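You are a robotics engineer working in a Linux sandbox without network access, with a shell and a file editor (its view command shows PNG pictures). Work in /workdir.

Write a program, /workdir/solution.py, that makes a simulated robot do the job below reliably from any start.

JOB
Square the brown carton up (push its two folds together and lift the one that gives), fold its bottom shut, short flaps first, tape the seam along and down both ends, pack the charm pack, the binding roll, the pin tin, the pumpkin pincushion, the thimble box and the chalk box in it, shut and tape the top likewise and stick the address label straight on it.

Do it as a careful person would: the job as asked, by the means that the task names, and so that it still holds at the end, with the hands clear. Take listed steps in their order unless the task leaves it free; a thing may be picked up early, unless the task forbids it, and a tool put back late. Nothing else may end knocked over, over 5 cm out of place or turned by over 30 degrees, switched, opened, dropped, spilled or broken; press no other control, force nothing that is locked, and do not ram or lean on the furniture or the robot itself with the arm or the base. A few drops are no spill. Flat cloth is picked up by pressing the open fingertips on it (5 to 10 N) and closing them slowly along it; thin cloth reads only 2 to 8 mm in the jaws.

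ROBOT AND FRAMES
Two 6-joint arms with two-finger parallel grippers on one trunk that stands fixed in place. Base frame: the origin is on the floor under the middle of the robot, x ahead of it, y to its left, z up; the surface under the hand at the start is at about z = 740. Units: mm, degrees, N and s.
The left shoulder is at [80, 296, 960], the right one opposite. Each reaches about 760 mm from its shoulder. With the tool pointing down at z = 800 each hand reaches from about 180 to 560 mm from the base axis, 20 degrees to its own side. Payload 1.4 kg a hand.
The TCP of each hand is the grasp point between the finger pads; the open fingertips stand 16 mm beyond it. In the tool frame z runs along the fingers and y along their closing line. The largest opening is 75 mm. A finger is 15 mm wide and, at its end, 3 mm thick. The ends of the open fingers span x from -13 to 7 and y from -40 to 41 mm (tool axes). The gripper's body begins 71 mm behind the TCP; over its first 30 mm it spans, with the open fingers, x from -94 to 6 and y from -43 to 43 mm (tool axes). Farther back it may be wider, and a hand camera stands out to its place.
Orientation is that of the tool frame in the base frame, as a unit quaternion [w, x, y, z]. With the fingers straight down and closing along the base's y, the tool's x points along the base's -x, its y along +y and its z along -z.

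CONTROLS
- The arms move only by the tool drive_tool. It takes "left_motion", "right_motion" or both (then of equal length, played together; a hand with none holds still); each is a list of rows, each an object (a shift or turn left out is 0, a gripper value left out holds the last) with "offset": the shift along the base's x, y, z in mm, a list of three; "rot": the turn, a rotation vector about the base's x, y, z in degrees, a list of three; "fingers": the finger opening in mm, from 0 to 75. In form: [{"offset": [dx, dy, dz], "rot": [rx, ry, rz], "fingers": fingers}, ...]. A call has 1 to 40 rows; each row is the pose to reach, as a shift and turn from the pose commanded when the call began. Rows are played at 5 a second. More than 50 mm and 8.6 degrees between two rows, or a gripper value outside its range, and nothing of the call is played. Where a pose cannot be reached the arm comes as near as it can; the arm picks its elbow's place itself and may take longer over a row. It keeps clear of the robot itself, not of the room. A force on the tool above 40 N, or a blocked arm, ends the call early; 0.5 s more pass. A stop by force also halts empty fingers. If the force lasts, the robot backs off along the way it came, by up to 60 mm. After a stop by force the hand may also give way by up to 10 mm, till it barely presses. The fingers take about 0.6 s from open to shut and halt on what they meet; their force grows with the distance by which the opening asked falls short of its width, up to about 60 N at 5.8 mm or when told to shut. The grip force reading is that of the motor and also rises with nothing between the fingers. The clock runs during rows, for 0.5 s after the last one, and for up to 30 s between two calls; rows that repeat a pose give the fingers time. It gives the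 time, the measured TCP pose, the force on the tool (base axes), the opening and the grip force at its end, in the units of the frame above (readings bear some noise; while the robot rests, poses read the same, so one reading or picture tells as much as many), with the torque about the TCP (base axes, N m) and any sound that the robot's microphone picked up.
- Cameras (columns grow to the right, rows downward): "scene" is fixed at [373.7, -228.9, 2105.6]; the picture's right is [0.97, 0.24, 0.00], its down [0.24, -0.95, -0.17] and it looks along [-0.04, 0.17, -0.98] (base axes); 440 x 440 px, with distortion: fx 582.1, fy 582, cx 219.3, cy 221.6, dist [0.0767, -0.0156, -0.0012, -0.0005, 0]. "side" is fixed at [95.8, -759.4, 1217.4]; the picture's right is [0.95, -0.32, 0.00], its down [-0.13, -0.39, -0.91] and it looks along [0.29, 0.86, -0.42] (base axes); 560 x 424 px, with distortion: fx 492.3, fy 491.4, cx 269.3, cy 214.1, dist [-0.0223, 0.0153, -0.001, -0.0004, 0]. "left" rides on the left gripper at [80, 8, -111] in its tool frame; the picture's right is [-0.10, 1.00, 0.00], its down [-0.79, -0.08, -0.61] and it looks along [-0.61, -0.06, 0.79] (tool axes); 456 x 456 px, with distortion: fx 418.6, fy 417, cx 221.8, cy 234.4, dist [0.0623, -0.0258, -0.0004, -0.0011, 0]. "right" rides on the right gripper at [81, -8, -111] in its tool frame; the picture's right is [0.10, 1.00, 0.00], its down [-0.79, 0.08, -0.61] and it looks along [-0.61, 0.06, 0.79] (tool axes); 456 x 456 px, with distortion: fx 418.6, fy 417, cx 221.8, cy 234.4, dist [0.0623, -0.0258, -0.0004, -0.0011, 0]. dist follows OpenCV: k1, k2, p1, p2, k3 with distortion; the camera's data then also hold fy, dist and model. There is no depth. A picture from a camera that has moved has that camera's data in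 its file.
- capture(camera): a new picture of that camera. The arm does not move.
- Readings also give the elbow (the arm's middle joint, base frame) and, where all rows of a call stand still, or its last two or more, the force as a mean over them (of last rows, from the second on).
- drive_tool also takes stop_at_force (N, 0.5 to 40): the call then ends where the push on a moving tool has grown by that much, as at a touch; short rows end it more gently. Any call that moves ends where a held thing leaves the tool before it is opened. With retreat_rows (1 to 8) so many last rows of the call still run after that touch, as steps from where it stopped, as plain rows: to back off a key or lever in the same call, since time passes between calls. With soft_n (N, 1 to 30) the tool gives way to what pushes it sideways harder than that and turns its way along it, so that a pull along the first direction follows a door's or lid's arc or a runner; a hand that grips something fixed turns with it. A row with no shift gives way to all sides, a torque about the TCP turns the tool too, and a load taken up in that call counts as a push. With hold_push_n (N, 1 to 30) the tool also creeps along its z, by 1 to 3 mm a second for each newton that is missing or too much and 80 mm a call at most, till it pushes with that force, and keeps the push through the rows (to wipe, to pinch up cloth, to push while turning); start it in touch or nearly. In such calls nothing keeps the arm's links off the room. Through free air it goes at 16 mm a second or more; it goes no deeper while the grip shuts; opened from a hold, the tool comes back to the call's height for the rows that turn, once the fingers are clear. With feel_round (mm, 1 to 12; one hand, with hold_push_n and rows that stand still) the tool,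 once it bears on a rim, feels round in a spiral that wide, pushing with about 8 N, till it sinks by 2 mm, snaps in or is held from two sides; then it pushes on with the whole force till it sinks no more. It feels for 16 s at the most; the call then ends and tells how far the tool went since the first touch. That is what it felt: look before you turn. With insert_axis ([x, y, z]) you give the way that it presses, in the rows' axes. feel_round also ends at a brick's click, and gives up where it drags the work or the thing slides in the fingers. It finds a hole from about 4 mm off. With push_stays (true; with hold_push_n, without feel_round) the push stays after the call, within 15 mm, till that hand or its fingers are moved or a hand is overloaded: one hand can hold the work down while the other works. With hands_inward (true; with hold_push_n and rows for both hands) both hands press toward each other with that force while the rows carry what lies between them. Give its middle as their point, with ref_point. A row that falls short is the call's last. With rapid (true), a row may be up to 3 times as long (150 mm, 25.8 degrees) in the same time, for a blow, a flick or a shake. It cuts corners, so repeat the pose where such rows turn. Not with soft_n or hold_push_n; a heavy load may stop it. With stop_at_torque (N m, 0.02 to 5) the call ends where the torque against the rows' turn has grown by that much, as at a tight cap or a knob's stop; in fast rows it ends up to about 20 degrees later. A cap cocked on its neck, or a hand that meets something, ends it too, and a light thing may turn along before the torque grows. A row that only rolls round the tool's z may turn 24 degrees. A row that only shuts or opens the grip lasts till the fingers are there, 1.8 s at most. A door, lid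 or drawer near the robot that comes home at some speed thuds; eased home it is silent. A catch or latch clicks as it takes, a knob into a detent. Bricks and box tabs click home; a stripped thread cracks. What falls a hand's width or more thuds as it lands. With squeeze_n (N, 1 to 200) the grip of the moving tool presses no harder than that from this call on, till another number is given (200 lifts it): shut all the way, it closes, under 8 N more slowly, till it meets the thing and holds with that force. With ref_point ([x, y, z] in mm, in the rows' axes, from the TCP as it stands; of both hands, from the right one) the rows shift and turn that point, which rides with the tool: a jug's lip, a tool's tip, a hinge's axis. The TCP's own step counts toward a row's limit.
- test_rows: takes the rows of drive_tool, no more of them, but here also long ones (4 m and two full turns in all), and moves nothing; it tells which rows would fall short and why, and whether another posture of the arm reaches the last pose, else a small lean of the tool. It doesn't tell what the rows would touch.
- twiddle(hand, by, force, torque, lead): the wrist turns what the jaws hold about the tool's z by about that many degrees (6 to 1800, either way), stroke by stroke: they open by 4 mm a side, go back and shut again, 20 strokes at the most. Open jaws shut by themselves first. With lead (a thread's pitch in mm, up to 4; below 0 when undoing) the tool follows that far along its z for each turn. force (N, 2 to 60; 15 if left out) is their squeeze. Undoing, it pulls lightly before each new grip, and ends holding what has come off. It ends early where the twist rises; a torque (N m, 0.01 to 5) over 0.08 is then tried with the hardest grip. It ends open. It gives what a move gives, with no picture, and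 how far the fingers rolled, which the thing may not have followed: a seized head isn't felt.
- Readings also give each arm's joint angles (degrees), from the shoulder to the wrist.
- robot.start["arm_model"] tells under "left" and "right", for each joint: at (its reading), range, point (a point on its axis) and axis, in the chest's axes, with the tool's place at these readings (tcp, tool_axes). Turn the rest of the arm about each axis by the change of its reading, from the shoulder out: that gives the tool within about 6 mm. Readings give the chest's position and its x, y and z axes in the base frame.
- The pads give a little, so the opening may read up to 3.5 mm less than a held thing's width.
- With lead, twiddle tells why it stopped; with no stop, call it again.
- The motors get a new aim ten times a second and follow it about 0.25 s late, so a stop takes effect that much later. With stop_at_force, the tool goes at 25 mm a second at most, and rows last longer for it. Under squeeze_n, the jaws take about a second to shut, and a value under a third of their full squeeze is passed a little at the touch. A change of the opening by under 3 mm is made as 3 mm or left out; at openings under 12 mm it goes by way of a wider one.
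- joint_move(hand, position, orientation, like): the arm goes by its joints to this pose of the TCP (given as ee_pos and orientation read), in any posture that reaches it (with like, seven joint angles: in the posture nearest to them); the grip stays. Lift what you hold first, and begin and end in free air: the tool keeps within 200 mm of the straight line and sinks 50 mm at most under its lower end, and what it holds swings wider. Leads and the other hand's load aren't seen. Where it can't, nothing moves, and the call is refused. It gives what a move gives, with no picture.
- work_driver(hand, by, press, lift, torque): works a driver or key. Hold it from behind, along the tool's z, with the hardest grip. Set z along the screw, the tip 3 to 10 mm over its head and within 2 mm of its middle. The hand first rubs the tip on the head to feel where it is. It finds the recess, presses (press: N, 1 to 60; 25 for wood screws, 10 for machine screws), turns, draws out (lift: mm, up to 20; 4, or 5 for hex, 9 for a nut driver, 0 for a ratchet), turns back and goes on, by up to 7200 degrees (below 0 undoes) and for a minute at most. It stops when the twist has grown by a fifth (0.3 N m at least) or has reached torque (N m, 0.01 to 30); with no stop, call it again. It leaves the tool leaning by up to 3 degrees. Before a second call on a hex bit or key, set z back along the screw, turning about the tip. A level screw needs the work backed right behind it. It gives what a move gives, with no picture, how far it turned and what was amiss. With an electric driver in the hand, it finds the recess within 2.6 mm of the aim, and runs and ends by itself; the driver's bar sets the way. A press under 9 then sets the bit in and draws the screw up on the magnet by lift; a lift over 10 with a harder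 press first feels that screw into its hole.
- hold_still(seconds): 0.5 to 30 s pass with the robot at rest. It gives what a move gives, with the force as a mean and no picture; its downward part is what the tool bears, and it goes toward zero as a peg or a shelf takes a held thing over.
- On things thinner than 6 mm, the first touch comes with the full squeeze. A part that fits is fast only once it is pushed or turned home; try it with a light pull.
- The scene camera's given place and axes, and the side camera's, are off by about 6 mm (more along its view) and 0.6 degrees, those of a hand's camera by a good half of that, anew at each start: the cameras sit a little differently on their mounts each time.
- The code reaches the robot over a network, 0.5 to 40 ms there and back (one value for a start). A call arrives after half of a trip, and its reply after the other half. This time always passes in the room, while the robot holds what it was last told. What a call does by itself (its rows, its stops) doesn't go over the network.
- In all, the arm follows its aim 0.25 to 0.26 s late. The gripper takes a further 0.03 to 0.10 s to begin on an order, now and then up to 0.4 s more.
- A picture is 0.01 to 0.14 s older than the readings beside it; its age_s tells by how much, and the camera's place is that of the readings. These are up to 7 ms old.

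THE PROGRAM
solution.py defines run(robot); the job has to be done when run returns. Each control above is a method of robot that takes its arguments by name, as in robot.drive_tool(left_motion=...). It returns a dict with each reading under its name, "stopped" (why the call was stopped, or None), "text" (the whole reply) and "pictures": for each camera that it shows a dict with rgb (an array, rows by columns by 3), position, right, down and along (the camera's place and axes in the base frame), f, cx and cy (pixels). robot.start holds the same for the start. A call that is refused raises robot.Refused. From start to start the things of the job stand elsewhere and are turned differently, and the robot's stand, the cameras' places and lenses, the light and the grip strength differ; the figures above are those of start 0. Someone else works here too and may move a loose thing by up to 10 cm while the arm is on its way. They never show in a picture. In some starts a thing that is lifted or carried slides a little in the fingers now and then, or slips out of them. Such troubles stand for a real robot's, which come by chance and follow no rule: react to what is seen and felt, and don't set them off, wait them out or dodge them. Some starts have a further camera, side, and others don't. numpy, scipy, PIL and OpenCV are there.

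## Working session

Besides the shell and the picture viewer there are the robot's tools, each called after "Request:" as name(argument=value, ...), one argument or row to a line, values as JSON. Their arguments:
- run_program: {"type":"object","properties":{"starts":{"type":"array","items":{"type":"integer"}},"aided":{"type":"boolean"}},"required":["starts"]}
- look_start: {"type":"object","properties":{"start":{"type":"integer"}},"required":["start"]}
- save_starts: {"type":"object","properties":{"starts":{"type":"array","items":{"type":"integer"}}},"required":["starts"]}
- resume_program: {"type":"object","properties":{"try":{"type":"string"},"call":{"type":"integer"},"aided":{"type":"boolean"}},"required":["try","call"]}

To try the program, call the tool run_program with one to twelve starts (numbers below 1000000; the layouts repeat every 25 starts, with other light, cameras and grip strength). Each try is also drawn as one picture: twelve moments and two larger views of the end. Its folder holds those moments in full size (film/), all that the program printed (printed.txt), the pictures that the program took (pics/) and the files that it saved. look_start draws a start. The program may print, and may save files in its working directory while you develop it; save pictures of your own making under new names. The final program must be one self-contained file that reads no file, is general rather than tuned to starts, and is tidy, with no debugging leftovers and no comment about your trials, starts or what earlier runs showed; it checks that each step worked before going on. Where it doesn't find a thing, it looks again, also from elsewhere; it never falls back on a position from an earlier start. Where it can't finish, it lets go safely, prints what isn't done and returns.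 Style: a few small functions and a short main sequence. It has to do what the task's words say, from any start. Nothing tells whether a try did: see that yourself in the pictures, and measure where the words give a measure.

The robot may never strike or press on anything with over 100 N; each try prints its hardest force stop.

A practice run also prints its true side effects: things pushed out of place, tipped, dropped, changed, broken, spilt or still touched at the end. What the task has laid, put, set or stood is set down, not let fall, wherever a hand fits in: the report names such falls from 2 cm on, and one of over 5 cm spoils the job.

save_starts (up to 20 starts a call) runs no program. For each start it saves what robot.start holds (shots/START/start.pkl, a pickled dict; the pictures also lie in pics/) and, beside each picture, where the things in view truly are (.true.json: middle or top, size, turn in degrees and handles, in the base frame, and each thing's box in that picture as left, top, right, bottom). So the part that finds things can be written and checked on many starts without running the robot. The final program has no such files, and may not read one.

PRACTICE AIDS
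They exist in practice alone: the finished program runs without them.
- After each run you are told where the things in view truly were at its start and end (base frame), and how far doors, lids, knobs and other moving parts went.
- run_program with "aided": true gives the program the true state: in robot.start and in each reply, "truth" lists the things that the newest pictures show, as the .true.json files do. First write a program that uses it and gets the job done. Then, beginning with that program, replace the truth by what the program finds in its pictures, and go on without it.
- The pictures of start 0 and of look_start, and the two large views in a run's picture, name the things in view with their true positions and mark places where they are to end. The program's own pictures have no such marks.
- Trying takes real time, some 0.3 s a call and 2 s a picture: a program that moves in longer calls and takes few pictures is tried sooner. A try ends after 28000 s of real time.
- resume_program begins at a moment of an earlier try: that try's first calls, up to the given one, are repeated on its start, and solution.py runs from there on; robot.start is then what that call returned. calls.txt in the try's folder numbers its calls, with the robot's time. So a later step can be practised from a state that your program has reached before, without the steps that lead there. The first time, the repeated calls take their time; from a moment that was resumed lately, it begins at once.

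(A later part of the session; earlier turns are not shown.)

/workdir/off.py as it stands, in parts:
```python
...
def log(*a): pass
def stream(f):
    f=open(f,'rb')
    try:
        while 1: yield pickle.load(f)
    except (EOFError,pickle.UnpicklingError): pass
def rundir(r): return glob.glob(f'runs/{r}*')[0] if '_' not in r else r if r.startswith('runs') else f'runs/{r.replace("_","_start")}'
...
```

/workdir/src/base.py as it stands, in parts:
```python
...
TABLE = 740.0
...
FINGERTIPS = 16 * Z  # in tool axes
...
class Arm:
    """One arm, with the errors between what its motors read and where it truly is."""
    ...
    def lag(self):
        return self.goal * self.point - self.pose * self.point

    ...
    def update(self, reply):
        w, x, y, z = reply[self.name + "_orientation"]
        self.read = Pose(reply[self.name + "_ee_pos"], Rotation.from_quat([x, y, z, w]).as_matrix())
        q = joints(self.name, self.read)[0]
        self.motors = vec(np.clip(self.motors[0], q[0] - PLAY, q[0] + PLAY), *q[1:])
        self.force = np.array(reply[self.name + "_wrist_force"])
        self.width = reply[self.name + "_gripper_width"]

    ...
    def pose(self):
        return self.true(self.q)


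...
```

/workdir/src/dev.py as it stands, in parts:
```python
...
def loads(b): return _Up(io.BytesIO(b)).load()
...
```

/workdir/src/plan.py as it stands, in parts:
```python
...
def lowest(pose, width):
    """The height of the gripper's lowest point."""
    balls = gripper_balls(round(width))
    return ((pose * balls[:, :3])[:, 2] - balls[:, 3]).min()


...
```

View /workdir/runs/097_start161/film.png

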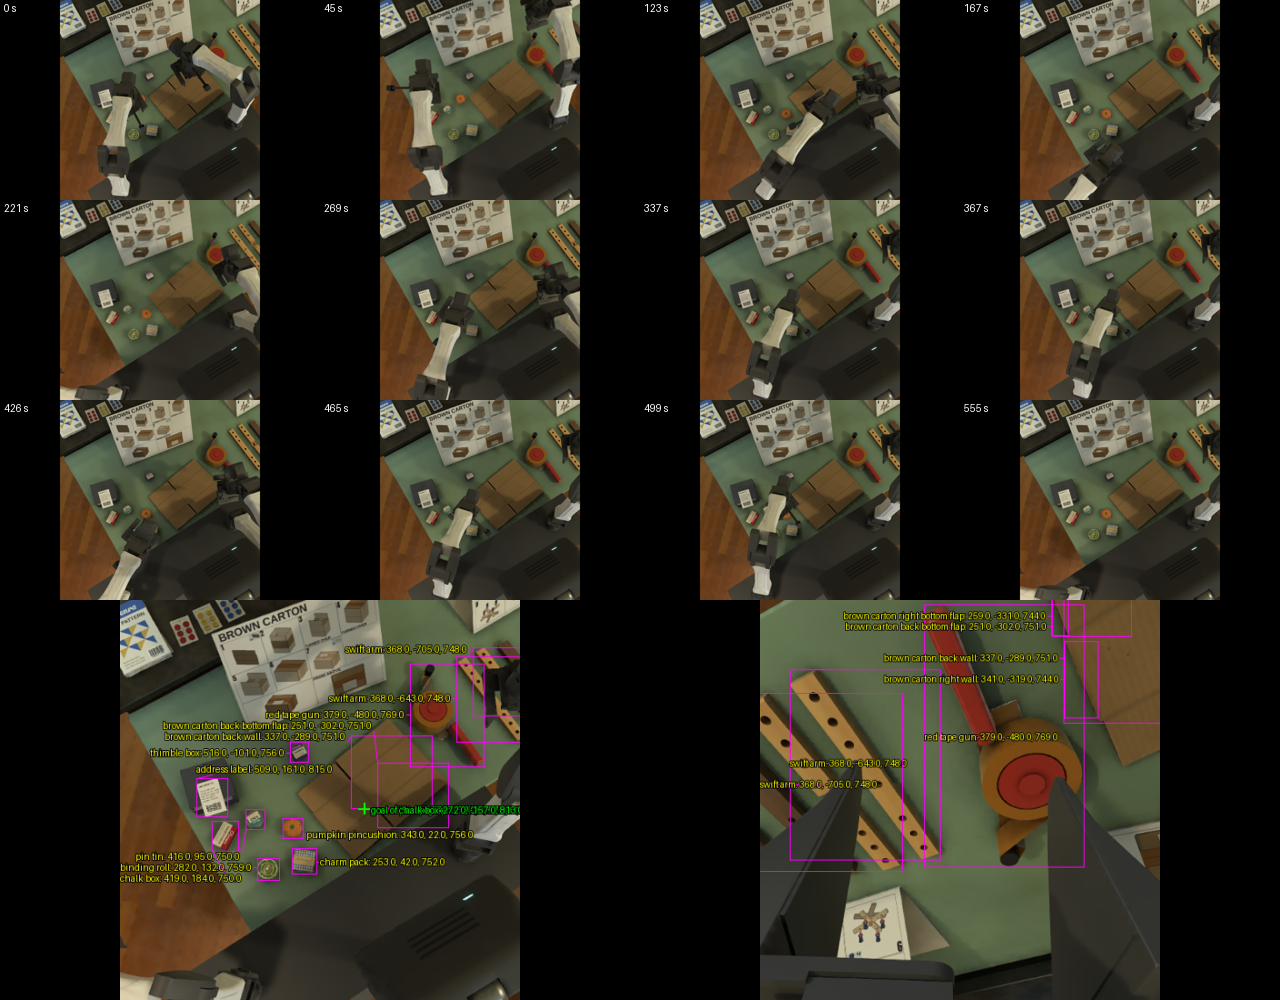

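```bash
cd /workdir && cat > /tmp/a.py <<'E'
exec(open('/workdir/off.py').read())
for r in ['097_161']+['097_%d'%n for n in (131,139,147,148,149,150,154,157,158,159,160)]:
    S=dict(stream(rundir(r)+'/states.bin')); o={}
    n1=int(re.search(r'STEP (\d+) open_flat',open(rundir(r)+'/log.txt').read())[1])
    for n in range(42,n1-1):
        arms,rest=loads(zlib.decompress(S[n]))
        for h,d in arms.items():
            a=Arm(h); a.__dict__.update(d)
            if a.lag[2]<-9 and a.pose.p[2]<800: o[h[0]]=(np.round(a.pose*FINGERTIPS).astype(int).tolist()[:2],round(lowest(a.pose,0)-TABLE,1))
    print(r,o)
E
python3 /tmp/a.py | sed 's/np.float64//g'; sed -n '/STEP 381/,/STEP 480/p' runs/097_start149/log.txt | grep -E 'roll|took|gun|taped|aside|track|mid|down|rip' | cut -c1-130 | uniq | tr '\n' ';'; echo; grep -h -A1 'roll (-122' runs/09[567]*/log.txt | grep -A0 -E 'roll \(-116|rip' | head -0; for f in runs/097_start1{31,39,47,48,50,54,59,60}/log.txt; do grep -m1 -E 'roll \(-116' $f | tr '\n' ' '; grep -m1 -E 'roll \(115, -43' $f | tr '\n' ' '; grep -m1 aside $f; done; grep -E 'shift|stow |STEP.*pack|took|TROUB|MOVED' runs/097_start154/log.txt | cut -c1-60 | uniq | tr '\n' ';'; grep -h -E '^#[0-9]+ label' runs/09[567]*/log.txt | awk '{print}' | grep -E ' t[1-9][0-9]' | cut -d' ' -f3-7 | tr '\n' ';'
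```

```text
097_161 {'l': ([336, 8], (33.7)), 'r': ([335, 11], (33.6))}
097_131 {'l': ([362, 159], (-1.3)), 'r': ([433, -418], (1.4))}
097_139 {'l': ([349, 195], (6.4)), 'r': ([493, -63], (0.4))}
097_147 {'l': ([389, 68], (7.3)), 'r': ([398, -48], (5.3))}
097_148 {'l': ([301, 48], (3.5)), 'r': ([268, 61], (7.7))}
097_149 {'l': ([450, 280], (4.0)), 'r': ([373, -375], (3.7))}
097_150 {'l': ([421, 144], (-4.6)), 'r': ([418, -458], (-6.9))}
097_154 {'l': ([345, 32], (6.4)), 'r': ([316, 33], (5.2))}
097_157 {'l': ([485, 109], (-8.0)), 'r': ([507, -55], (-8.1))}
097_158 {'l': ([421, 147], (11.9)), 'r': ([341, -1], (8.7))}
097_159 {'l': ([349, 124], (5.9)), 'r': ([442, -64], (2.7))}
097_160 {'l': ([469, 196], (-2.8)), 'r': ([261, 92], (2.0))}
gun [335. -502.4 22. ] 0.38 0.32;#391 took gun ;#396 track [473. -186. 861.] yaw 44 err [-3.3 -9.8 0. ] 0.5 skew 0 flaps [90. 90. 90. 90.] ['0.63'] ;roll (-122, -42, 42) [-2. 0. -1.] [0. -4. -4.];roll (-116, -11, 42) [-2. 5. -5.] [0. -6. -5.];roll (-116, -11, 42) [-2. 5. 2.] [-3. 1. -7.];roll (-90, 17, 5) [1. -1. 1.] [0. -2. -2.]; #416 drive_tool None ['heard: rip, rip'];roll (-58, 13, 5) [1. -2. 5.] [2. -4. 6.];#417 mid ; #422 drive_tool None ['heard: rip, rip, rip, rip']; #423 drive_tool None ['heard: rip'];roll (50, 14, -54) [-6. -4. -3.] [0. -1. 3.];roll (50, 14, -54) [-5. -4. -3.] [-2. -0. 3.];roll (50, 14, -54) [-2. -2. -3.] [-1. 0. 2.];aside [-4.7 -6.9 -5.6] 15.0;roll (92, 14, -54) [-7. -7. -3.] [1. -1. 1.];roll (92, 14, -54) [-3. -4. -3.] [-1. -0. 1.];roll (92, 14, -54) [-2. -1. -3.] [-2. -1. 3.];roll (122, 10, -54) [4. 0. 4.] [-0. -0. -3.];roll (122, 10, -54) [1. 1. 1.] [3. 1. -4.];roll (123, -10, -54) [3. 2. 6.] [0. 1. -4.];roll (123, -10, -54) [1. 1. -1.] [-0. -1. -3.];roll (115, -43, -54) [-5. -9. 9.] [-1. 7. -2.]; #440 drive_tool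 None ['heard: rip'];roll (115, -43, -54) [-1. -9. -0.] [-2. 7. -3.];#441 down carton[440 -232 861] y-40 t90;roll (140, -44, -35) [3. 1. 4.] [-2. -1. -5.];roll (140, -44, -35) [3. 0. 2.] [0. 0. -4.];#446 taped [False, True, False, True] ;#463 track [480. -177. 861.] yaw 49 err [-3.6 -6.1 0. ] -0.8 skew 0 flaps [90. 90. 90. 90.] ['0.57', '0.46'] carton[437 -225 861] ;#480 track [480. -177. 861.] yaw 49 err [-3.5 -7.2 0. ] -0.5 skew -0 flaps [90. 90. 90. 90.] ['0.62'] ;
roll (-116, -11, 42) [-2. 2. -4.] [1. -6. -5.] roll (115, -43, -54) [-4. -9. 6.] [-1. 7. -2.] aside [-3.7 -7.4 -5.6] 8.4
roll (-116, -11, 42) [-2. 3. -5.] [-0. -5. -5.] roll (115, -43, -54) [-5. -9. 6.] [-1. 7. -3.] aside [-3.7 -7.4 -5.6] 8.1
roll (-116, -11, 42) [-2. 2. -5.] [-1. -4. -5.] roll (115, -43, -54) [-4. -11. 6.] [-1. 6. -1.] aside [-3.6 -7.5 -5.6] 7.6
roll (-116, -11, 42) [-1. -2. -6.] [0. -7. -5.] roll (115, -43, -54) [-6. -11. 4.] [-2. 8. -1.] aside [-3.4 -7.6 -5.6] 5.6
roll (-116, -11, 42) [-1. -0. -5.] [-0. -8. -6.] roll (115, -43, -54) [-6. -10. 4.] [1. 7. -2.] aside [-4.7 -6.8 -5.6] 8.3
roll (-116, -11, 42) [0. -3. -6.] [0. -7. -6.] roll (115, -43, -54) [1. 2. 6.] [-1. 6. -3.] aside [-2.6 -7.9 -5.6] -2.1
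roll (-116, -11, 42) [-2. 4. -3.] [0. -6. -5.] roll (115, -43, -54) [-6. -10. 3.] [-2. 7. -3.] aside [-3.2 -7.6 -5.6] 4.4
roll (-116, -11, 42) [-2. -0. -6.] [0. -7. -6.] roll (115, -43, -54) [-6. -13. 6.] [-1. 6. -2.] aside [-3.4 -7.6 -5.6] 5.9
shift thimb l [412. 156.] 12.0;#78 took thimble box carton[398 -125 742] y-90 t0 BW=178 LW=;shift gun r [429. -463.] 12.0;#226 took gun ;#364 took gun RW=89;STEP 471 pack charm pack;stow charm 18 0 0 -2 0 0.8;shift charm l [292. 12.] 12.0;#480 took charm pack ;#495 took charm pack ;STEP 507 pack binding roll;stow bindi 10 -9 0 0 15 2.9;shift bindi l [268. 12.] 12.0;#516 took binding roll carton[496 -162 792] y-56 t90;#531 took binding roll ;STEP 543 pack pin tin;stow pin t 0 0 0 3 0 6.6;#551 took pin tin carton[496 -163 792] y-57 t90;STEP 563 pack pumpkin pincushion;stow pumpk 6 -6 0 3 0 4.4;shift pumpk l [316. -12.] 10.0;shift pumpk l [316. -12.] 11.8;#572 took pumpkin pincushion carton[496 -163 792] y-57 t90;#587 took pumpkin pincushion ;STEP 599 pack thimble box;stow thimb 10 -9 0 -2 0 3.1;shift thimb l [292. 12.] 12.0;#609 took thimble box carton[496 -163 792] y-57 t90;#624 took thimble box ;STEP 636 pack chalk box;stow chalk 0 -6 0 3 0 6.0;shift chalk l [340. -36.] 3;#644 took chalk box carton[496 -163 792] y-57 t90;shift chalk l [340. -36.] 3;#660 took chalk box ;#676 took chalk box ;#801 took gun ;TROUBLE the label is not over the carton;TROUBLE the label does not lie straight on the carton;TROUBLE the label is not over the carton;shift gun r [430. -463.] 12.0;#1133 took gun ;MOVED thimble box;[-2.3 0.3 2.9 7.1] 0.58;[10.5 -2.6 1.6 4.1] 0.49;[2.3 -0.4 1.2 4.1] 0.77;[-0.2 2.8 0.9 2.9] 0.79;[0.2 -2.2 0.3 1.8] 0.65;[-4.9 0.5 -0.2 1.1] 0.71;[-4.3 1.5 0. 3.3] 0.61;[-4.9 2.3 -0. 3.1] 0.63;[0.6 0.2 1.9 6.4] 0.70;[4.9 2. 1.4 4.7] 0.81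;[-8.1 3.7 -1. 0.6] 0.46;[8.2 -0.2 0. 3.6] 0.71;[-3.6 1.8 -1.2 0.6] 0.69;[-0.8 -1.4 1. 5.8] 0.77;[-1.7 -4.3 -0.3 3.9] 0.71;[0.4 2.8 -1.2 0.6] 0.47;[3.4 -2.3 0.5 5.2] 0.70;[7.8 2.3 0.9 2.8] 0.60;[-0.9 -3.5 0.5 3.8] 0.82;[0.9 1.2 0.6 2.8] 0.78;[-1.6 2.9 -1. -1.3] 0.70;[3. -0.7 2.9 8.2] 0.65;[-55.1 -5.9 8.6 4.7] 0.26;[2.9 -0. -0.5 3.5] 0.78;
```

View /workdir/runs/097_start154/film.png

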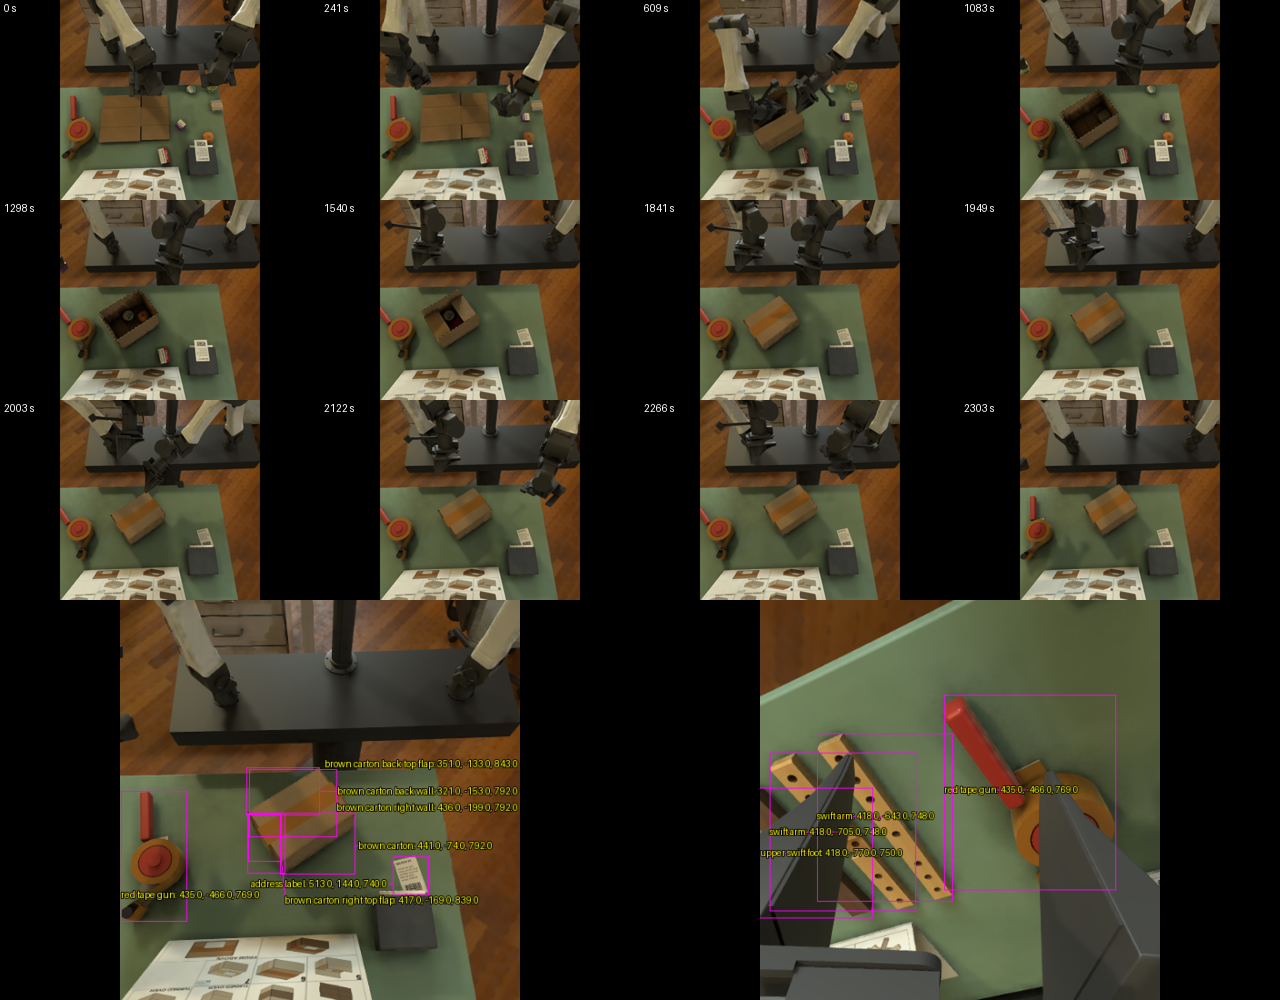

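```bash
cd /workdir && wc -l src/*.py && cat src/base.py
```

```text
   342 src/base.py
   459 src/carton.py
    67 src/dev.py
    52 src/dev0.py
   280 src/goods.py
    79 src/main.py
   208 src/plan.py
   248 src/sight.py
   157 src/tape.py
   241 src/things.py
  2133 total
import contextlib
import dataclasses
import functools
import itertools
import math
import re

import cv2
import numpy as np
from scipy.spatial.distance import cdist
from scipy.spatial.transform import Rotation

TABLE = 740.0
X, Y, Z = np.eye(3)
FINGERTIPS = 16 * Z  # in tool axes
SIDE = {"left": 1.0, "right": -1.0}
OTHER = {"left": "right", "right": "left"}
LIMITS = np.array([[-148, 173], [-88, 118], [20, 175], [-88, 88], [2, 178], [-118, 118]], float)
SAG = np.array([0, 0.055, 0.07, 0.3, 0.9, 0])  # degrees for each N m at a joint
PLAY = 0.1  # degrees of slack either way in the first joint
FRICTION = np.array([0.3, 0.7, 0.7, 0.07, 0.03, 0.03])  # N m
STIFFNESS = np.radians([80, 80, 80, 10, 10, 10])  # N m for each degree that a motor trails its aim


class Failed(Exception):
    """A step could not be done."""


class NoRoom(Failed):
    """A thing was left where it is, for want of room."""


def check(condition, trouble):
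    if not condition:
        raise Failed(trouble)


# ---------------------------------------------------------------- geometry

def vec(*a):
    return np.array(a, float)


def norm(v):
    return float(np.linalg.norm(v))


def unit(v):
    return np.asarray(v, float) / norm(v)


def wrap(deg, period=360.0):
    return (deg + period / 2) % period - period / 2


def cos(deg):
    return np.cos(np.radians(deg))


def sin(deg):
    return np.sin(np.radians(deg))


def heading(v):
    return math.degrees(math.atan2(v[1], v[0]))


def rotmat(v):
    return cv2.Rodrigues(np.radians(np.asarray(v, float)))[0]


def rotvec(R):
    return np.degrees(Rotation.from_matrix(R).as_rotvec())


class Pose:
    """A place and an orientation; pose * pose chains them and pose * points moves points."""

    def __init__(self, p=(0, 0, 0), R=None):
        self.p = np.array(p, float)
        self.R = np.eye(3) if R is None else R

    def __mul__(self, other):
        if isinstance(other, Pose):
            return Pose(self.p + self.R @ other.p, self.R @ other.R)
        return np.asarray(other, float) @ self.R.T + self.p

    def __add__(self, shift):
        return Pose(self.p + shift, self.R)

    def inv(self):
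        return Pose(-self.R.T @ self.p, self.R.T)

    def toward(self, other, share):
        return Pose(self.p + share * (other.p - self.p), rotmat(share * rotvec(other.R @ self.R.T)) @ self.R)

    def gap(self, other):
        """Millimetres and degrees to another pose."""
        return norm(other.p - self.p), norm(rotvec(other.R @ self.R.T))


def axes(along, camera_side):
    """Tool axes with the fingers along one direction and the camera toward another."""
    z = unit(along)
    x = unit(camera_side - z * np.dot(camera_side, z))
    return np.column_stack([x, np.cross(z, x), z])


DOWN = axes(-Z, -X)


# ---------------------------------------------------------------- arm model

def shoulder(hand):
    return vec(60, 300 * SIDE[hand], 960)


def joints(hand, pose):
    """Joint angles for a pose, and by how many degrees they keep inside their ranges."""
    s, R = SIDE[hand], pose.R
    w = pose.p - 166.3 * R[:, 2] - 44.0 * R[:, 0] - shoulder(hand)
    az = math.atan2(w[1], w[0])
    c, n = math.cos(az), math.sin(az)
    A = np.array([[c, n, 0], [-n, c, 0], [0, 0, 1]]) @ R
    yaw = math.asin(max(-1.0, min(1.0, A[1, 2])))
    pitch = math.atan2(-A[2, 2], A[0, 2])
    roll = math.atan2(A[1, 0], A[1, 1])
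    r = math.hypot(w[0], w[1]) - 20 - 74 * math.cos(pitch)
    h = w[2] + 74 * math.sin(pitch)
    reach = math.hypot(r, h)
    d = min(max(reach, 20.0), 516.0)
    lift = math.atan2(r, h) - math.acos((264 ** 2 + d * d - 252.24 ** 2) / (528 * d))
    elbow = math.pi - math.acos((264 ** 2 + 252.24 ** 2 - d * d) / (528 * 252.24)) + 0.24017
    q = np.degrees([-s * az, lift, elbow, pitch + math.pi / 2 - lift - elbow,
                    math.pi / 2 + s * yaw, -s * roll])
    return q, min((q - LIMITS[:, 0]).min(), (LIMITS[:, 1] - q).min(), 515 - reach)


def forward(hand, q):
    """The tool's pose at these joint angles, and each joint's point and axis."""
    s = SIDE[hand]
    links = ((shoulder(hand), -s * Z, q[0]), (20 * X, Y, q[1]), (264 * Z, Y, q[2] - 90),
             (vec(245, 0, 60), Y, q[3]), (74 * X, s * Z, q[4] - 90), (0 * X, -s * X, q[5]))
    p, R, points, hinges = np.zeros(3), np.eye(3), [], []
    for shift, axis, angle in links:
        p = p + R @ shift
        points.append(p)
        hinges.append(R @ axis)
        R = R @ rotmat(axis * angle)
    tool = Pose(p + R @ vec(166.3, 0, -44), R @ np.column_stack([-Z, Y, X]))
    return tool, np.array(points), np.array(hinges)


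def sag(hand, q):
    """How far each joint gives under the arm's own weight."""
    tool, P, A = forward(hand, q)
    centres = np.array([(P[1] + P[2]) / 2, (P[2] + P[3]) / 2, P[4], P[4] + 20 * tool.R[:, 2], P[4] + 80 * tool.R[:, 2]])
    weights = vec(1.3, 0.9, 0.45, 0.35, 0.6) * 9.81e-3
    moments = np.array([weights[max(j - 1, 0):] @ (centres[max(j - 1, 0):] - P[j]) for j in range(6)])
    return SAG * (moments[:, 0] * A[:, 1] - moments[:, 1] * A[:, 0])


def subdivide(hands, a, b):
    """Even steps between two sets of joint angles, each short enough for one row."""
    count, haste = 0.5, 2
    while haste > 1:
        count = math.ceil(count * haste)
        steps = np.linspace(a, b, count + 1)
        ways = [[forward(hand, q[k])[0] for q in steps] for k, hand in enumerate(hands)]
        haste = np.max([p.gap(q) / vec(44, 7.6) for way in ways for p, q in zip(way, way[1:])])
    return steps[1:]


class Arm:
    """One arm, with the errors between what its motors read and where it truly is."""

    def __init__(self, name):
        self.name = name
        self.motors = np.zeros(6)
        self.errors = np.zeros(15)  # joint offsets, base shift, camera shift, camera turn
        self.push = np.zeros(3)  # the force that the tool is to exert
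        self.point = FINGERTIPS  # where on the tool it does so
        self.carried = None  # the name of what it carries, and the grasp
        self.load = (0.0, np.zeros(3))  # the weight carried, and where on the tool
        self.held = np.zeros((0, 4))  # balls that fill what is carried, in tool axes
        self.idle = True  # whether it may be sent out of the other arm's way
        self.astray = False  # whether a stop has left its aim known only roughly

    def true(self, q):
        return forward(self.name, q + self.errors[:6] + sag(self.name, q))[0] + self.errors[6:9]

    def angles(self, pose):
        q = joints(self.name, pose + -self.errors[6:9])[0] - self.errors[:6]
        return q - sag(self.name, q)

    def command(self, pose, push):
        """The motor angles to aim at for the soft arm to stand at a pose while it pushes, short of aiming into the robot's body."""
        q = self.angles(pose)
        tool, P, A = forward(self.name, q)
        moments = np.cross(tool * self.point - P, push) + np.cross(tool * self.load[1] - P, Z * self.load[0])
        torques = (moments * A).sum(1) / 1000
        for share in (1, 0.9, 0.8, 0.7, 0.6, 0.5):
            aim = np.clip(q + share * (torques / STIFFNESS + torques * SAG), *LIMITS.T)
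            if not push.any() or off_body(self, aim) > -2:
                break
        return aim

    def give(self, way):
        """The millimetres that the working point yields to a newton in a direction."""
        tool, P, A = forward(self.name, self.angles(self.goal))
        return (np.cross(A, tool * self.point - P) @ way) ** 2 @ np.radians(1 / STIFFNESS) / 1000

    @property
    def lag(self):
        return self.goal * self.point - self.pose * self.point

    def margin(self, pose):
        q, room = joints(self.name, pose + -self.errors[6:9])
        q = q - self.errors[:6]
        return min(room, (q - LIMITS[:, 0]).min(), (LIMITS[:, 1] - q).min(), (q[2] - 35) / 2)

    def update(self, reply):
        w, x, y, z = reply[self.name + "_orientation"]
        self.read = Pose(reply[self.name + "_ee_pos"], Rotation.from_quat([x, y, z, w]).as_matrix())
        q = joints(self.name, self.read)[0]
        self.motors = vec(np.clip(self.motors[0], q[0] - PLAY, q[0] + PLAY), *q[1:])
        self.force = np.array(reply[self.name + "_wrist_force"])
        self.width = reply[self.name + "_gripper_width"]

    @property
    def q(self):
        """The joint angles, less what the joints give under the tool's push."""
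        torques = STIFFNESS * (joints(self.name, self.aim)[0] - self.motors)
        return self.motors - SAG * (torques - np.clip(torques, -FRICTION, FRICTION))

    @property
    def pose(self):
        return self.true(self.q)


class Rig:
    """The robot, driven in true poses."""

    def __init__(self, robot):
        self.robot = robot
        self.left, self.right = Arm("left"), Arm("right")
        self.arms = {"left": self.left, "right": self.right}
        self.errors = np.zeros(6)  # shift and turn of the scene camera
        self.things = {}  # the blocks that each known thing fills
        self.frames = {}  # where each was last seen
        self.homes = {}  # and where it was first picked up
        self.carton = None
        self.doubts = ()  # how else the carton may be
        self.spot = None  # the frame on the table in which the carton is worked on
        self.table = None  # a map of the table
        self.note(robot.start)
        for arm in self.arms.values():
            arm.aim = arm.read
            arm.goal = arm.pose

    def blocks(self, *but):
        return [b for name, blocks in self.things.items() if name not in but for b in blocks]

    def note(self, reply):
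        self.reply = reply
        for arm in self.arms.values():
            arm.update(reply)

    def play(self, tracks, fingers=None, **options):
        """Plays a list of (pose, push) for each hand, easing in and out."""
        arms = [self.arms[name] for name in tracks]
        stations = [[joints(arm.name, arm.aim)[0]] + [arm.command(*row) for row in tracks[arm.name]] for arm in arms]
        stations = np.array(stations).swapaxes(0, 1)
        for arm in arms:
            arm.idle = False
        steps = [stations[0]] + [q for a, b in zip(stations, stations[1:]) for q in subdivide(list(tracks), a, b)]
        for first in range(0, len(steps) - 1, 38):
            q = np.pad(steps[first:first + 39], ((1, 2), (0, 0), (0, 0)), "edge")
            aims = [[forward(name, a)[0] for a in (q[:-2, k] + q[1:-1, k] + q[2:, k]) / 3] for k, name in enumerate(tracks)]
            for arm, poses in zip(arms, aims):
                rows = [{"offset": (a.p - arm.aim.p).tolist(), "rot": rotvec(a.R @ arm.aim.R.T).tolist()} for a in poses]
                if fingers and arm.name in fingers:
                    rows[0]["fingers"] = float(fingers[arm.name])
                options[arm.name + "_motion"] = rows
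            self.note(self.robot.drive_tool(**options))
            short = re.search(r"as far as the arm can: rows? (\d+)", self.reply["text"])
            if self.reply["stopped"]:
                self.break_off({arm: arm.read for arm in self.arms.values()})
            if short:
                self.break_off({arm: [arm.aim, *poses][int(short[1]) - 1] for arm, poses in zip(arms, aims)})
            for arm, poses in zip(arms, aims):
                arm.aim, (arm.goal, arm.push) = poses[-1], tracks[arm.name][-1]

    def break_off(self, aims):
        """Notes where a call that ended early has left the arms aimed."""
        for arm, aim in aims.items():
            arm.aim, arm.astray = aim, True
            arm.goal, arm.push = arm.pose, np.zeros(3)
        raise Failed("an arm was stopped")

    def settle(self, arm):
        """Tells an arm in free air its aim outright, so that rows count from a known pose again."""
        x, y, z, w = Rotation.from_matrix(arm.aim.R).as_quat()
        with contextlib.suppress(self.robot.Refused):
            self.note(self.robot.joint_move(hand=arm.name, position=arm.aim.p.tolist(), orientation=[w, x, y, z]))
            arm.astray = False

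    def move(self, speed=150, spin=36, fingers=None, push=None, rest=0, **goals):
        """Moves the hands in straight lines through their waypoints, in step; a new push builds up on the first leg."""
        ways = {name: goals.pop(name) for name in SIDE if name in goals}
        ways = {name: [self.arms[name].goal] + (w if isinstance(w, list) else [w]) for name, w in ways.items()}
        pushes = {name: (self.arms[name].push, (push or {}).get(name, np.zeros(3))) for name in ways}
        tracks = {name: [] for name in ways}
        for k in range(1, max(map(len, ways.values()))):
            legs = {name: (w[min(k - 1, len(w) - 1)], w[min(k, len(w) - 1)]) for name, w in ways.items()}
            far, angle = np.max([a.gap(b) for a, b in legs.values()], axis=0)
            change = max(norm(b - a) for a, b in pushes.values()) if k == 1 else 0
            rows = max(1, math.ceil(5 * max(far / speed, angle / spin) + change / 4 - 0.01))
            for name, (a, b) in legs.items():
                old, new = pushes[name]
                tracks[name] += [(a.toward(b, s), new if k > 1 else old + s * (new - old)) for s in np.arange(1, rows + 1) / rows]
        self.play({name: t + t[-1:] * rest for name, t in tracks.items()}, fingers, **goals)

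    def lead(self, hand, poses, ways=None, near=4):
        """Leads a hand through poses against a spring, pushing each way as hard as it takes."""
        arm = self.arms[hand]
        force = norm(arm.push)
        for pose, way in zip(poses, ways or itertools.repeat(-Z)):
            for _ in range(6):
                self.move(speed=60, push={hand: force * way}, **{hand: pose})
                lag = arm.lag @ way
                force = np.clip(force + 1.5 * lag / (arm.give(way) + 0.3), 0, 14)
                if abs(lag) < near:
                    break
            check(lag < 14, "something is in a hand's way")

    def wait(self, seconds):
        self.note(self.robot.hold_still(seconds=seconds))

    def grip(self, rows=2, squeeze=None, **widths):
        options = {} if squeeze is None else {"squeeze_n": squeeze}
        self.play({name: [(self.arms[name].goal, self.arms[name].push)] * rows for name in widths}, widths, **options)
```

```bash
cd /workdir && cat src/plan.py
```

```text
# ---------------------------------------------------------------- keeping clear

CUBE = np.array(list(itertools.product((-1, 1), repeat=3)))


class Block:
    """A box-shaped obstacle."""

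    def __init__(self, pose, size):
        self.pose, self.half = pose, np.asarray(size, float) / 2

    @property
    def corners(self):
        return self.pose * (CUBE * self.half)


def upright(p, yaw=0.0):
    return Pose(p, rotmat(yaw * Z))


def tip(p, R):
    """The tool pose with these axes whose fingertips are at p."""
    return Pose(p - 16 * R[:, 2], R)


def attitudes(hand, p, leans=(10, 22, 34, 46, 58, 68), turns=range(-90, 91, 30), rolls=range(-100, 101, 25)):
    """Tool axes to choose from at a point: leaning away from the shoulder, turned to either side, and rolled."""
    out = heading(p - shoulder(hand))
    return [rotmat((out + t) * Z) @ rotmat(-a * Y) @ rotmat((r - t) * Z) @ DOWN for a in leans for t in turns for r in rolls]


def sticks(R, normal):
    """Whether fingertips with these axes meet a face with their pads; the rest of a finger is slippery."""
    x, y, z = normal @ R
    return abs(x) < -0.9 * z and abs(y) < sin(55)


@functools.cache
def gripper_balls(width):
    """Balls (x, y, z, radius) that fill the gripper in tool axes, the fingertips first."""
    finger = ((16, 2, (-5, 4)), (0, 4.5, (-19, -8, 2)), (-18, 7.5, (-32, -16, -1)), (-34, 10, (-52, -28, -4)), (-52, 12, (-84, -58, -32, -6)))
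    balls = [(x, s * (width / 2 + r), z, r) for z, r, xs in finger for x in xs for s in (1, -1)]
    balls += [(x, y, -68, 13) for x in (-82, -57, -32, -7) for y in (-31, 0, 31)]
    balls += [(-44, 0, z, 31) for z in (-95, -120, -145, -170)]
    return np.array(balls + [(x, 0, -117, 8) for x in (0, 20, 40, 60)] + [(88, 0, -113, 22)], float)


def lowest(pose, width):
    """The height of the gripper's lowest point."""
    balls = gripper_balls(round(width))
    return ((pose * balls[:, :3])[:, 2] - balls[:, 3]).min()


def arm_balls(arm, pose, width):
    """Balls that fill the gripper, the wrist and the arm, and last what it holds."""
    s, q = SIDE[arm.name], joints(arm.name, pose)[0]
    out = vec(cos(q[0]), -s * sin(q[0]), 0)
    pitch = q[1:4].sum() - 90
    ahead, above = out * cos(pitch) - Z * sin(pitch), out * sin(pitch) + Z * cos(pitch)
    wrist = pose * vec(-44, 0, -166.3)
    root = shoulder(arm.name) + 20 * out
    elbow = root + 264 * (out * sin(q[1]) + Z * cos(q[1]))
    shares = np.array([[0], [0.2], [0.4], [0.6], [0.8]])
    links = np.vstack([wrist + 40 * above, wrist + 80 * above, wrist - 37 * ahead,
                       (wrist - 74 * ahead) * (1 - shares) + elbow * shares, elbow * (1 - shares) + root * shares])
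    balls = gripper_balls(round(width))
    return (np.vstack([pose * balls[:, :3], links, pose * arm.held[:, :3]]),
            np.concatenate([balls[:, 3], [38] * 8, [72], [38] * 4, arm.held[:, 3]]))


def distances(points, blocks):
    """Signed distance from each point to the nearest block."""
    p, R, half = (np.array(a) for a in zip(*((b.pose.p, b.pose.R, b.half) for b in blocks)))
    d = np.abs((points - p[:, None]) @ R) - half[:, None]
    return (np.linalg.norm(np.maximum(d, 0), axis=2) + np.minimum(d.max(2), 0)).min(0)


def lining(blocks):
    """Balls (x, y, z, radius) that line the sides of some lying blocks."""
    balls = []
    for block in blocks:
        radius = max(10, block.half.min())
        xs, ys = (np.linspace(-1, 1, 1 + math.ceil(half / radius)) for half in block.half[:2])
        centres = block.pose * ([(x, y, 0) for x in xs for y in ys if 1 in (abs(x), abs(y))] * (block.half - radius))
        balls.append(np.insert(centres, 3, radius, 1))
    return np.vstack(balls)


def apart(blocks, others):
    """The gap between two sets of blocks."""
    balls = lining(blocks)
    return (distances(balls[:, :3], others) - balls[:, 3]).min()


def between(one, other):
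    """The gap between two sets of balls."""
    return (cdist(one[0], other[0]) - one[1][:, None] - other[1]).min()


BODY = [Block(Pose(p), size) for p, size in (((55, 300, 930), (115, 115, 140)), ((55, -300, 930), (115, 115, 140)),
                                             ((40, 0, 845), (260, 860, 80)), ((-55, 0, 1300), (80, 80, 900)))]


def off_body(arm, q):
    """The gap between the robot's body and a hand or its wrist at these motor angles."""
    points, radii = arm_balls(arm, forward(arm.name, q)[0], arm.width)
    return (distances(points[:56], BODY) - radii[:56]).min()


def gap(arm, pose, width, blocks, touched=(), other=None):
    """The millimetres that an arm keeps from everything; its fingertips may meet the table and what is touched."""
    points, radii = balls = arm_balls(arm, pose, width)
    gaps = [(points[10:, 2] - radii[10:]).min() + 8 - TABLE]
    if (distances(points[:56], BODY) - radii[:56]).min() < 45:
        gaps.append(off_body(arm, arm.angles(pose)))
    if blocks:
        gaps.append((distances(points, blocks) - radii).min())
    if touched:
        gaps.append((distances(points[16:], touched) - radii[16:]).min())
    if other:
        gaps.append(between(balls, other) - 10)
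    return min(gaps)


def room(arm, pose, *surroundings):
    """The least that a pose leaves to spare, in degrees of a joint or in millimetres."""
    margin = arm.margin(pose)
    return margin - 50 if margin < 0 else min(margin, gap(arm, pose, *surroundings))


def route(hand, start, end, spare):
    """Joint angles that lead from start to end and keep clear, grown as a tree from either end."""
    ends = [(q, spare(q) - 2) for q in (start, end)]

    def free(a, b):
        steps = np.linspace(a, b, 2 + int(np.abs(b - a).max() / 2))
        return all(spare(q) >= min(20, *(least + norm(q - e) / 2 for e, least in ends)) for q in steps[::-1])

    if free(start, end):
        return [start, end]
    trees, rng = ([[start]], [[end]]), np.random.default_rng(0)
    for k in range(3000):
        mine, theirs = trees[k % 2], trees[1 - k % 2]
        way = mine[int(len(mine) * rng.random() ** 2)]
        q = np.clip(way[-1] + rng.normal(0, 1, 6) * rng.uniform(5, 30), LIMITS[:, 0] + 8, LIMITS[:, 1] - 8)
        if k % 4 < 2:
            q = joints(hand, forward(hand, way[-1])[0] + (rng.normal(0, 0.6, 3) + Z) * rng.uniform(10, 70))[0].clip(*LIMITS.T)
        if free(way[-1], q):
            mine.append(way + [q])
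            near = min(theirs, key=lambda w: norm(w[-1] - q))
            if free(q, near[-1]):
                return (mine[-1] + near[::-1])[::-1 if k % 2 else 1]
    raise Failed("no free way for the arm")


def partner(g, hand):
    """The balls of the other arm, unless it can make way."""
    other = g.arms[OTHER[hand]]
    return None if other.idle else arm_balls(other, other.pose, other.width)


def travel(g, hand, goal, width=None):
    """Takes a hand to a pose, clear of everything, and sets its fingers."""
    arm, other, blocks = g.arms[hand], g.arms[OTHER[hand]], g.blocks()
    start, end = arm.angles(arm.goal), arm.angles(goal)
    if width is not None and width < arm.width - 5:
        g.grip(**{hand: width})
    arm.idle, balls = False, arm_balls(other, other.pose, other.width)
    if other.idle and min(between(arm_balls(arm, arm.true(q), 75), balls) for q in np.linspace(start, end, 12)) < 50:
        park(g, other.name)
        balls = arm_balls(other, other.pose, other.width)

    def spare(q):
        pose = forward(hand, q)[0]
        sound = norm(joints(hand, pose)[0] - q) < 1 and norm((pose * vec(-44, 0, -166) - shoulder(hand))[:2]) > 70
        return gap(arm, arm.true(q), max(arm.width, width or 0), blocks, (), balls) if sound else -np.inf

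    if arm.margin(goal) < -5 or spare(end) < -5:
        raise Failed(f"the {hand} hand cannot get to {np.round(goal.p)}")
    g.play({hand: [(arm.true(q), 0 * Z) for q in route(hand, start, end, spare)[1:]]}, None if width is None else {hand: width})
    if arm.astray:
        g.settle(arm)


def best(options, rate):
    """The option whose worst rating is highest, and that rating; rate yields an option's ratings one by one."""
    winner, record = None, -np.inf
    for option in options:
        worst = np.inf
        for rating in rate(option):
            worst = min(worst, rating)
            if worst <= record:
                break
        else:
            winner, record = option, worst
    return winner, record


PARK = {hand: Pose((230, 480 * s, 990), rotmat(30 * s * Z) @ DOWN) for hand, s in SIDE.items()}


def park(g, *hands):
    for hand in hands or SIDE:
        if g.arms[hand].goal.gap(PARK[hand])[0] > 20:
            travel(g, hand, PARK[hand])
        g.arms[hand].idle = True
```

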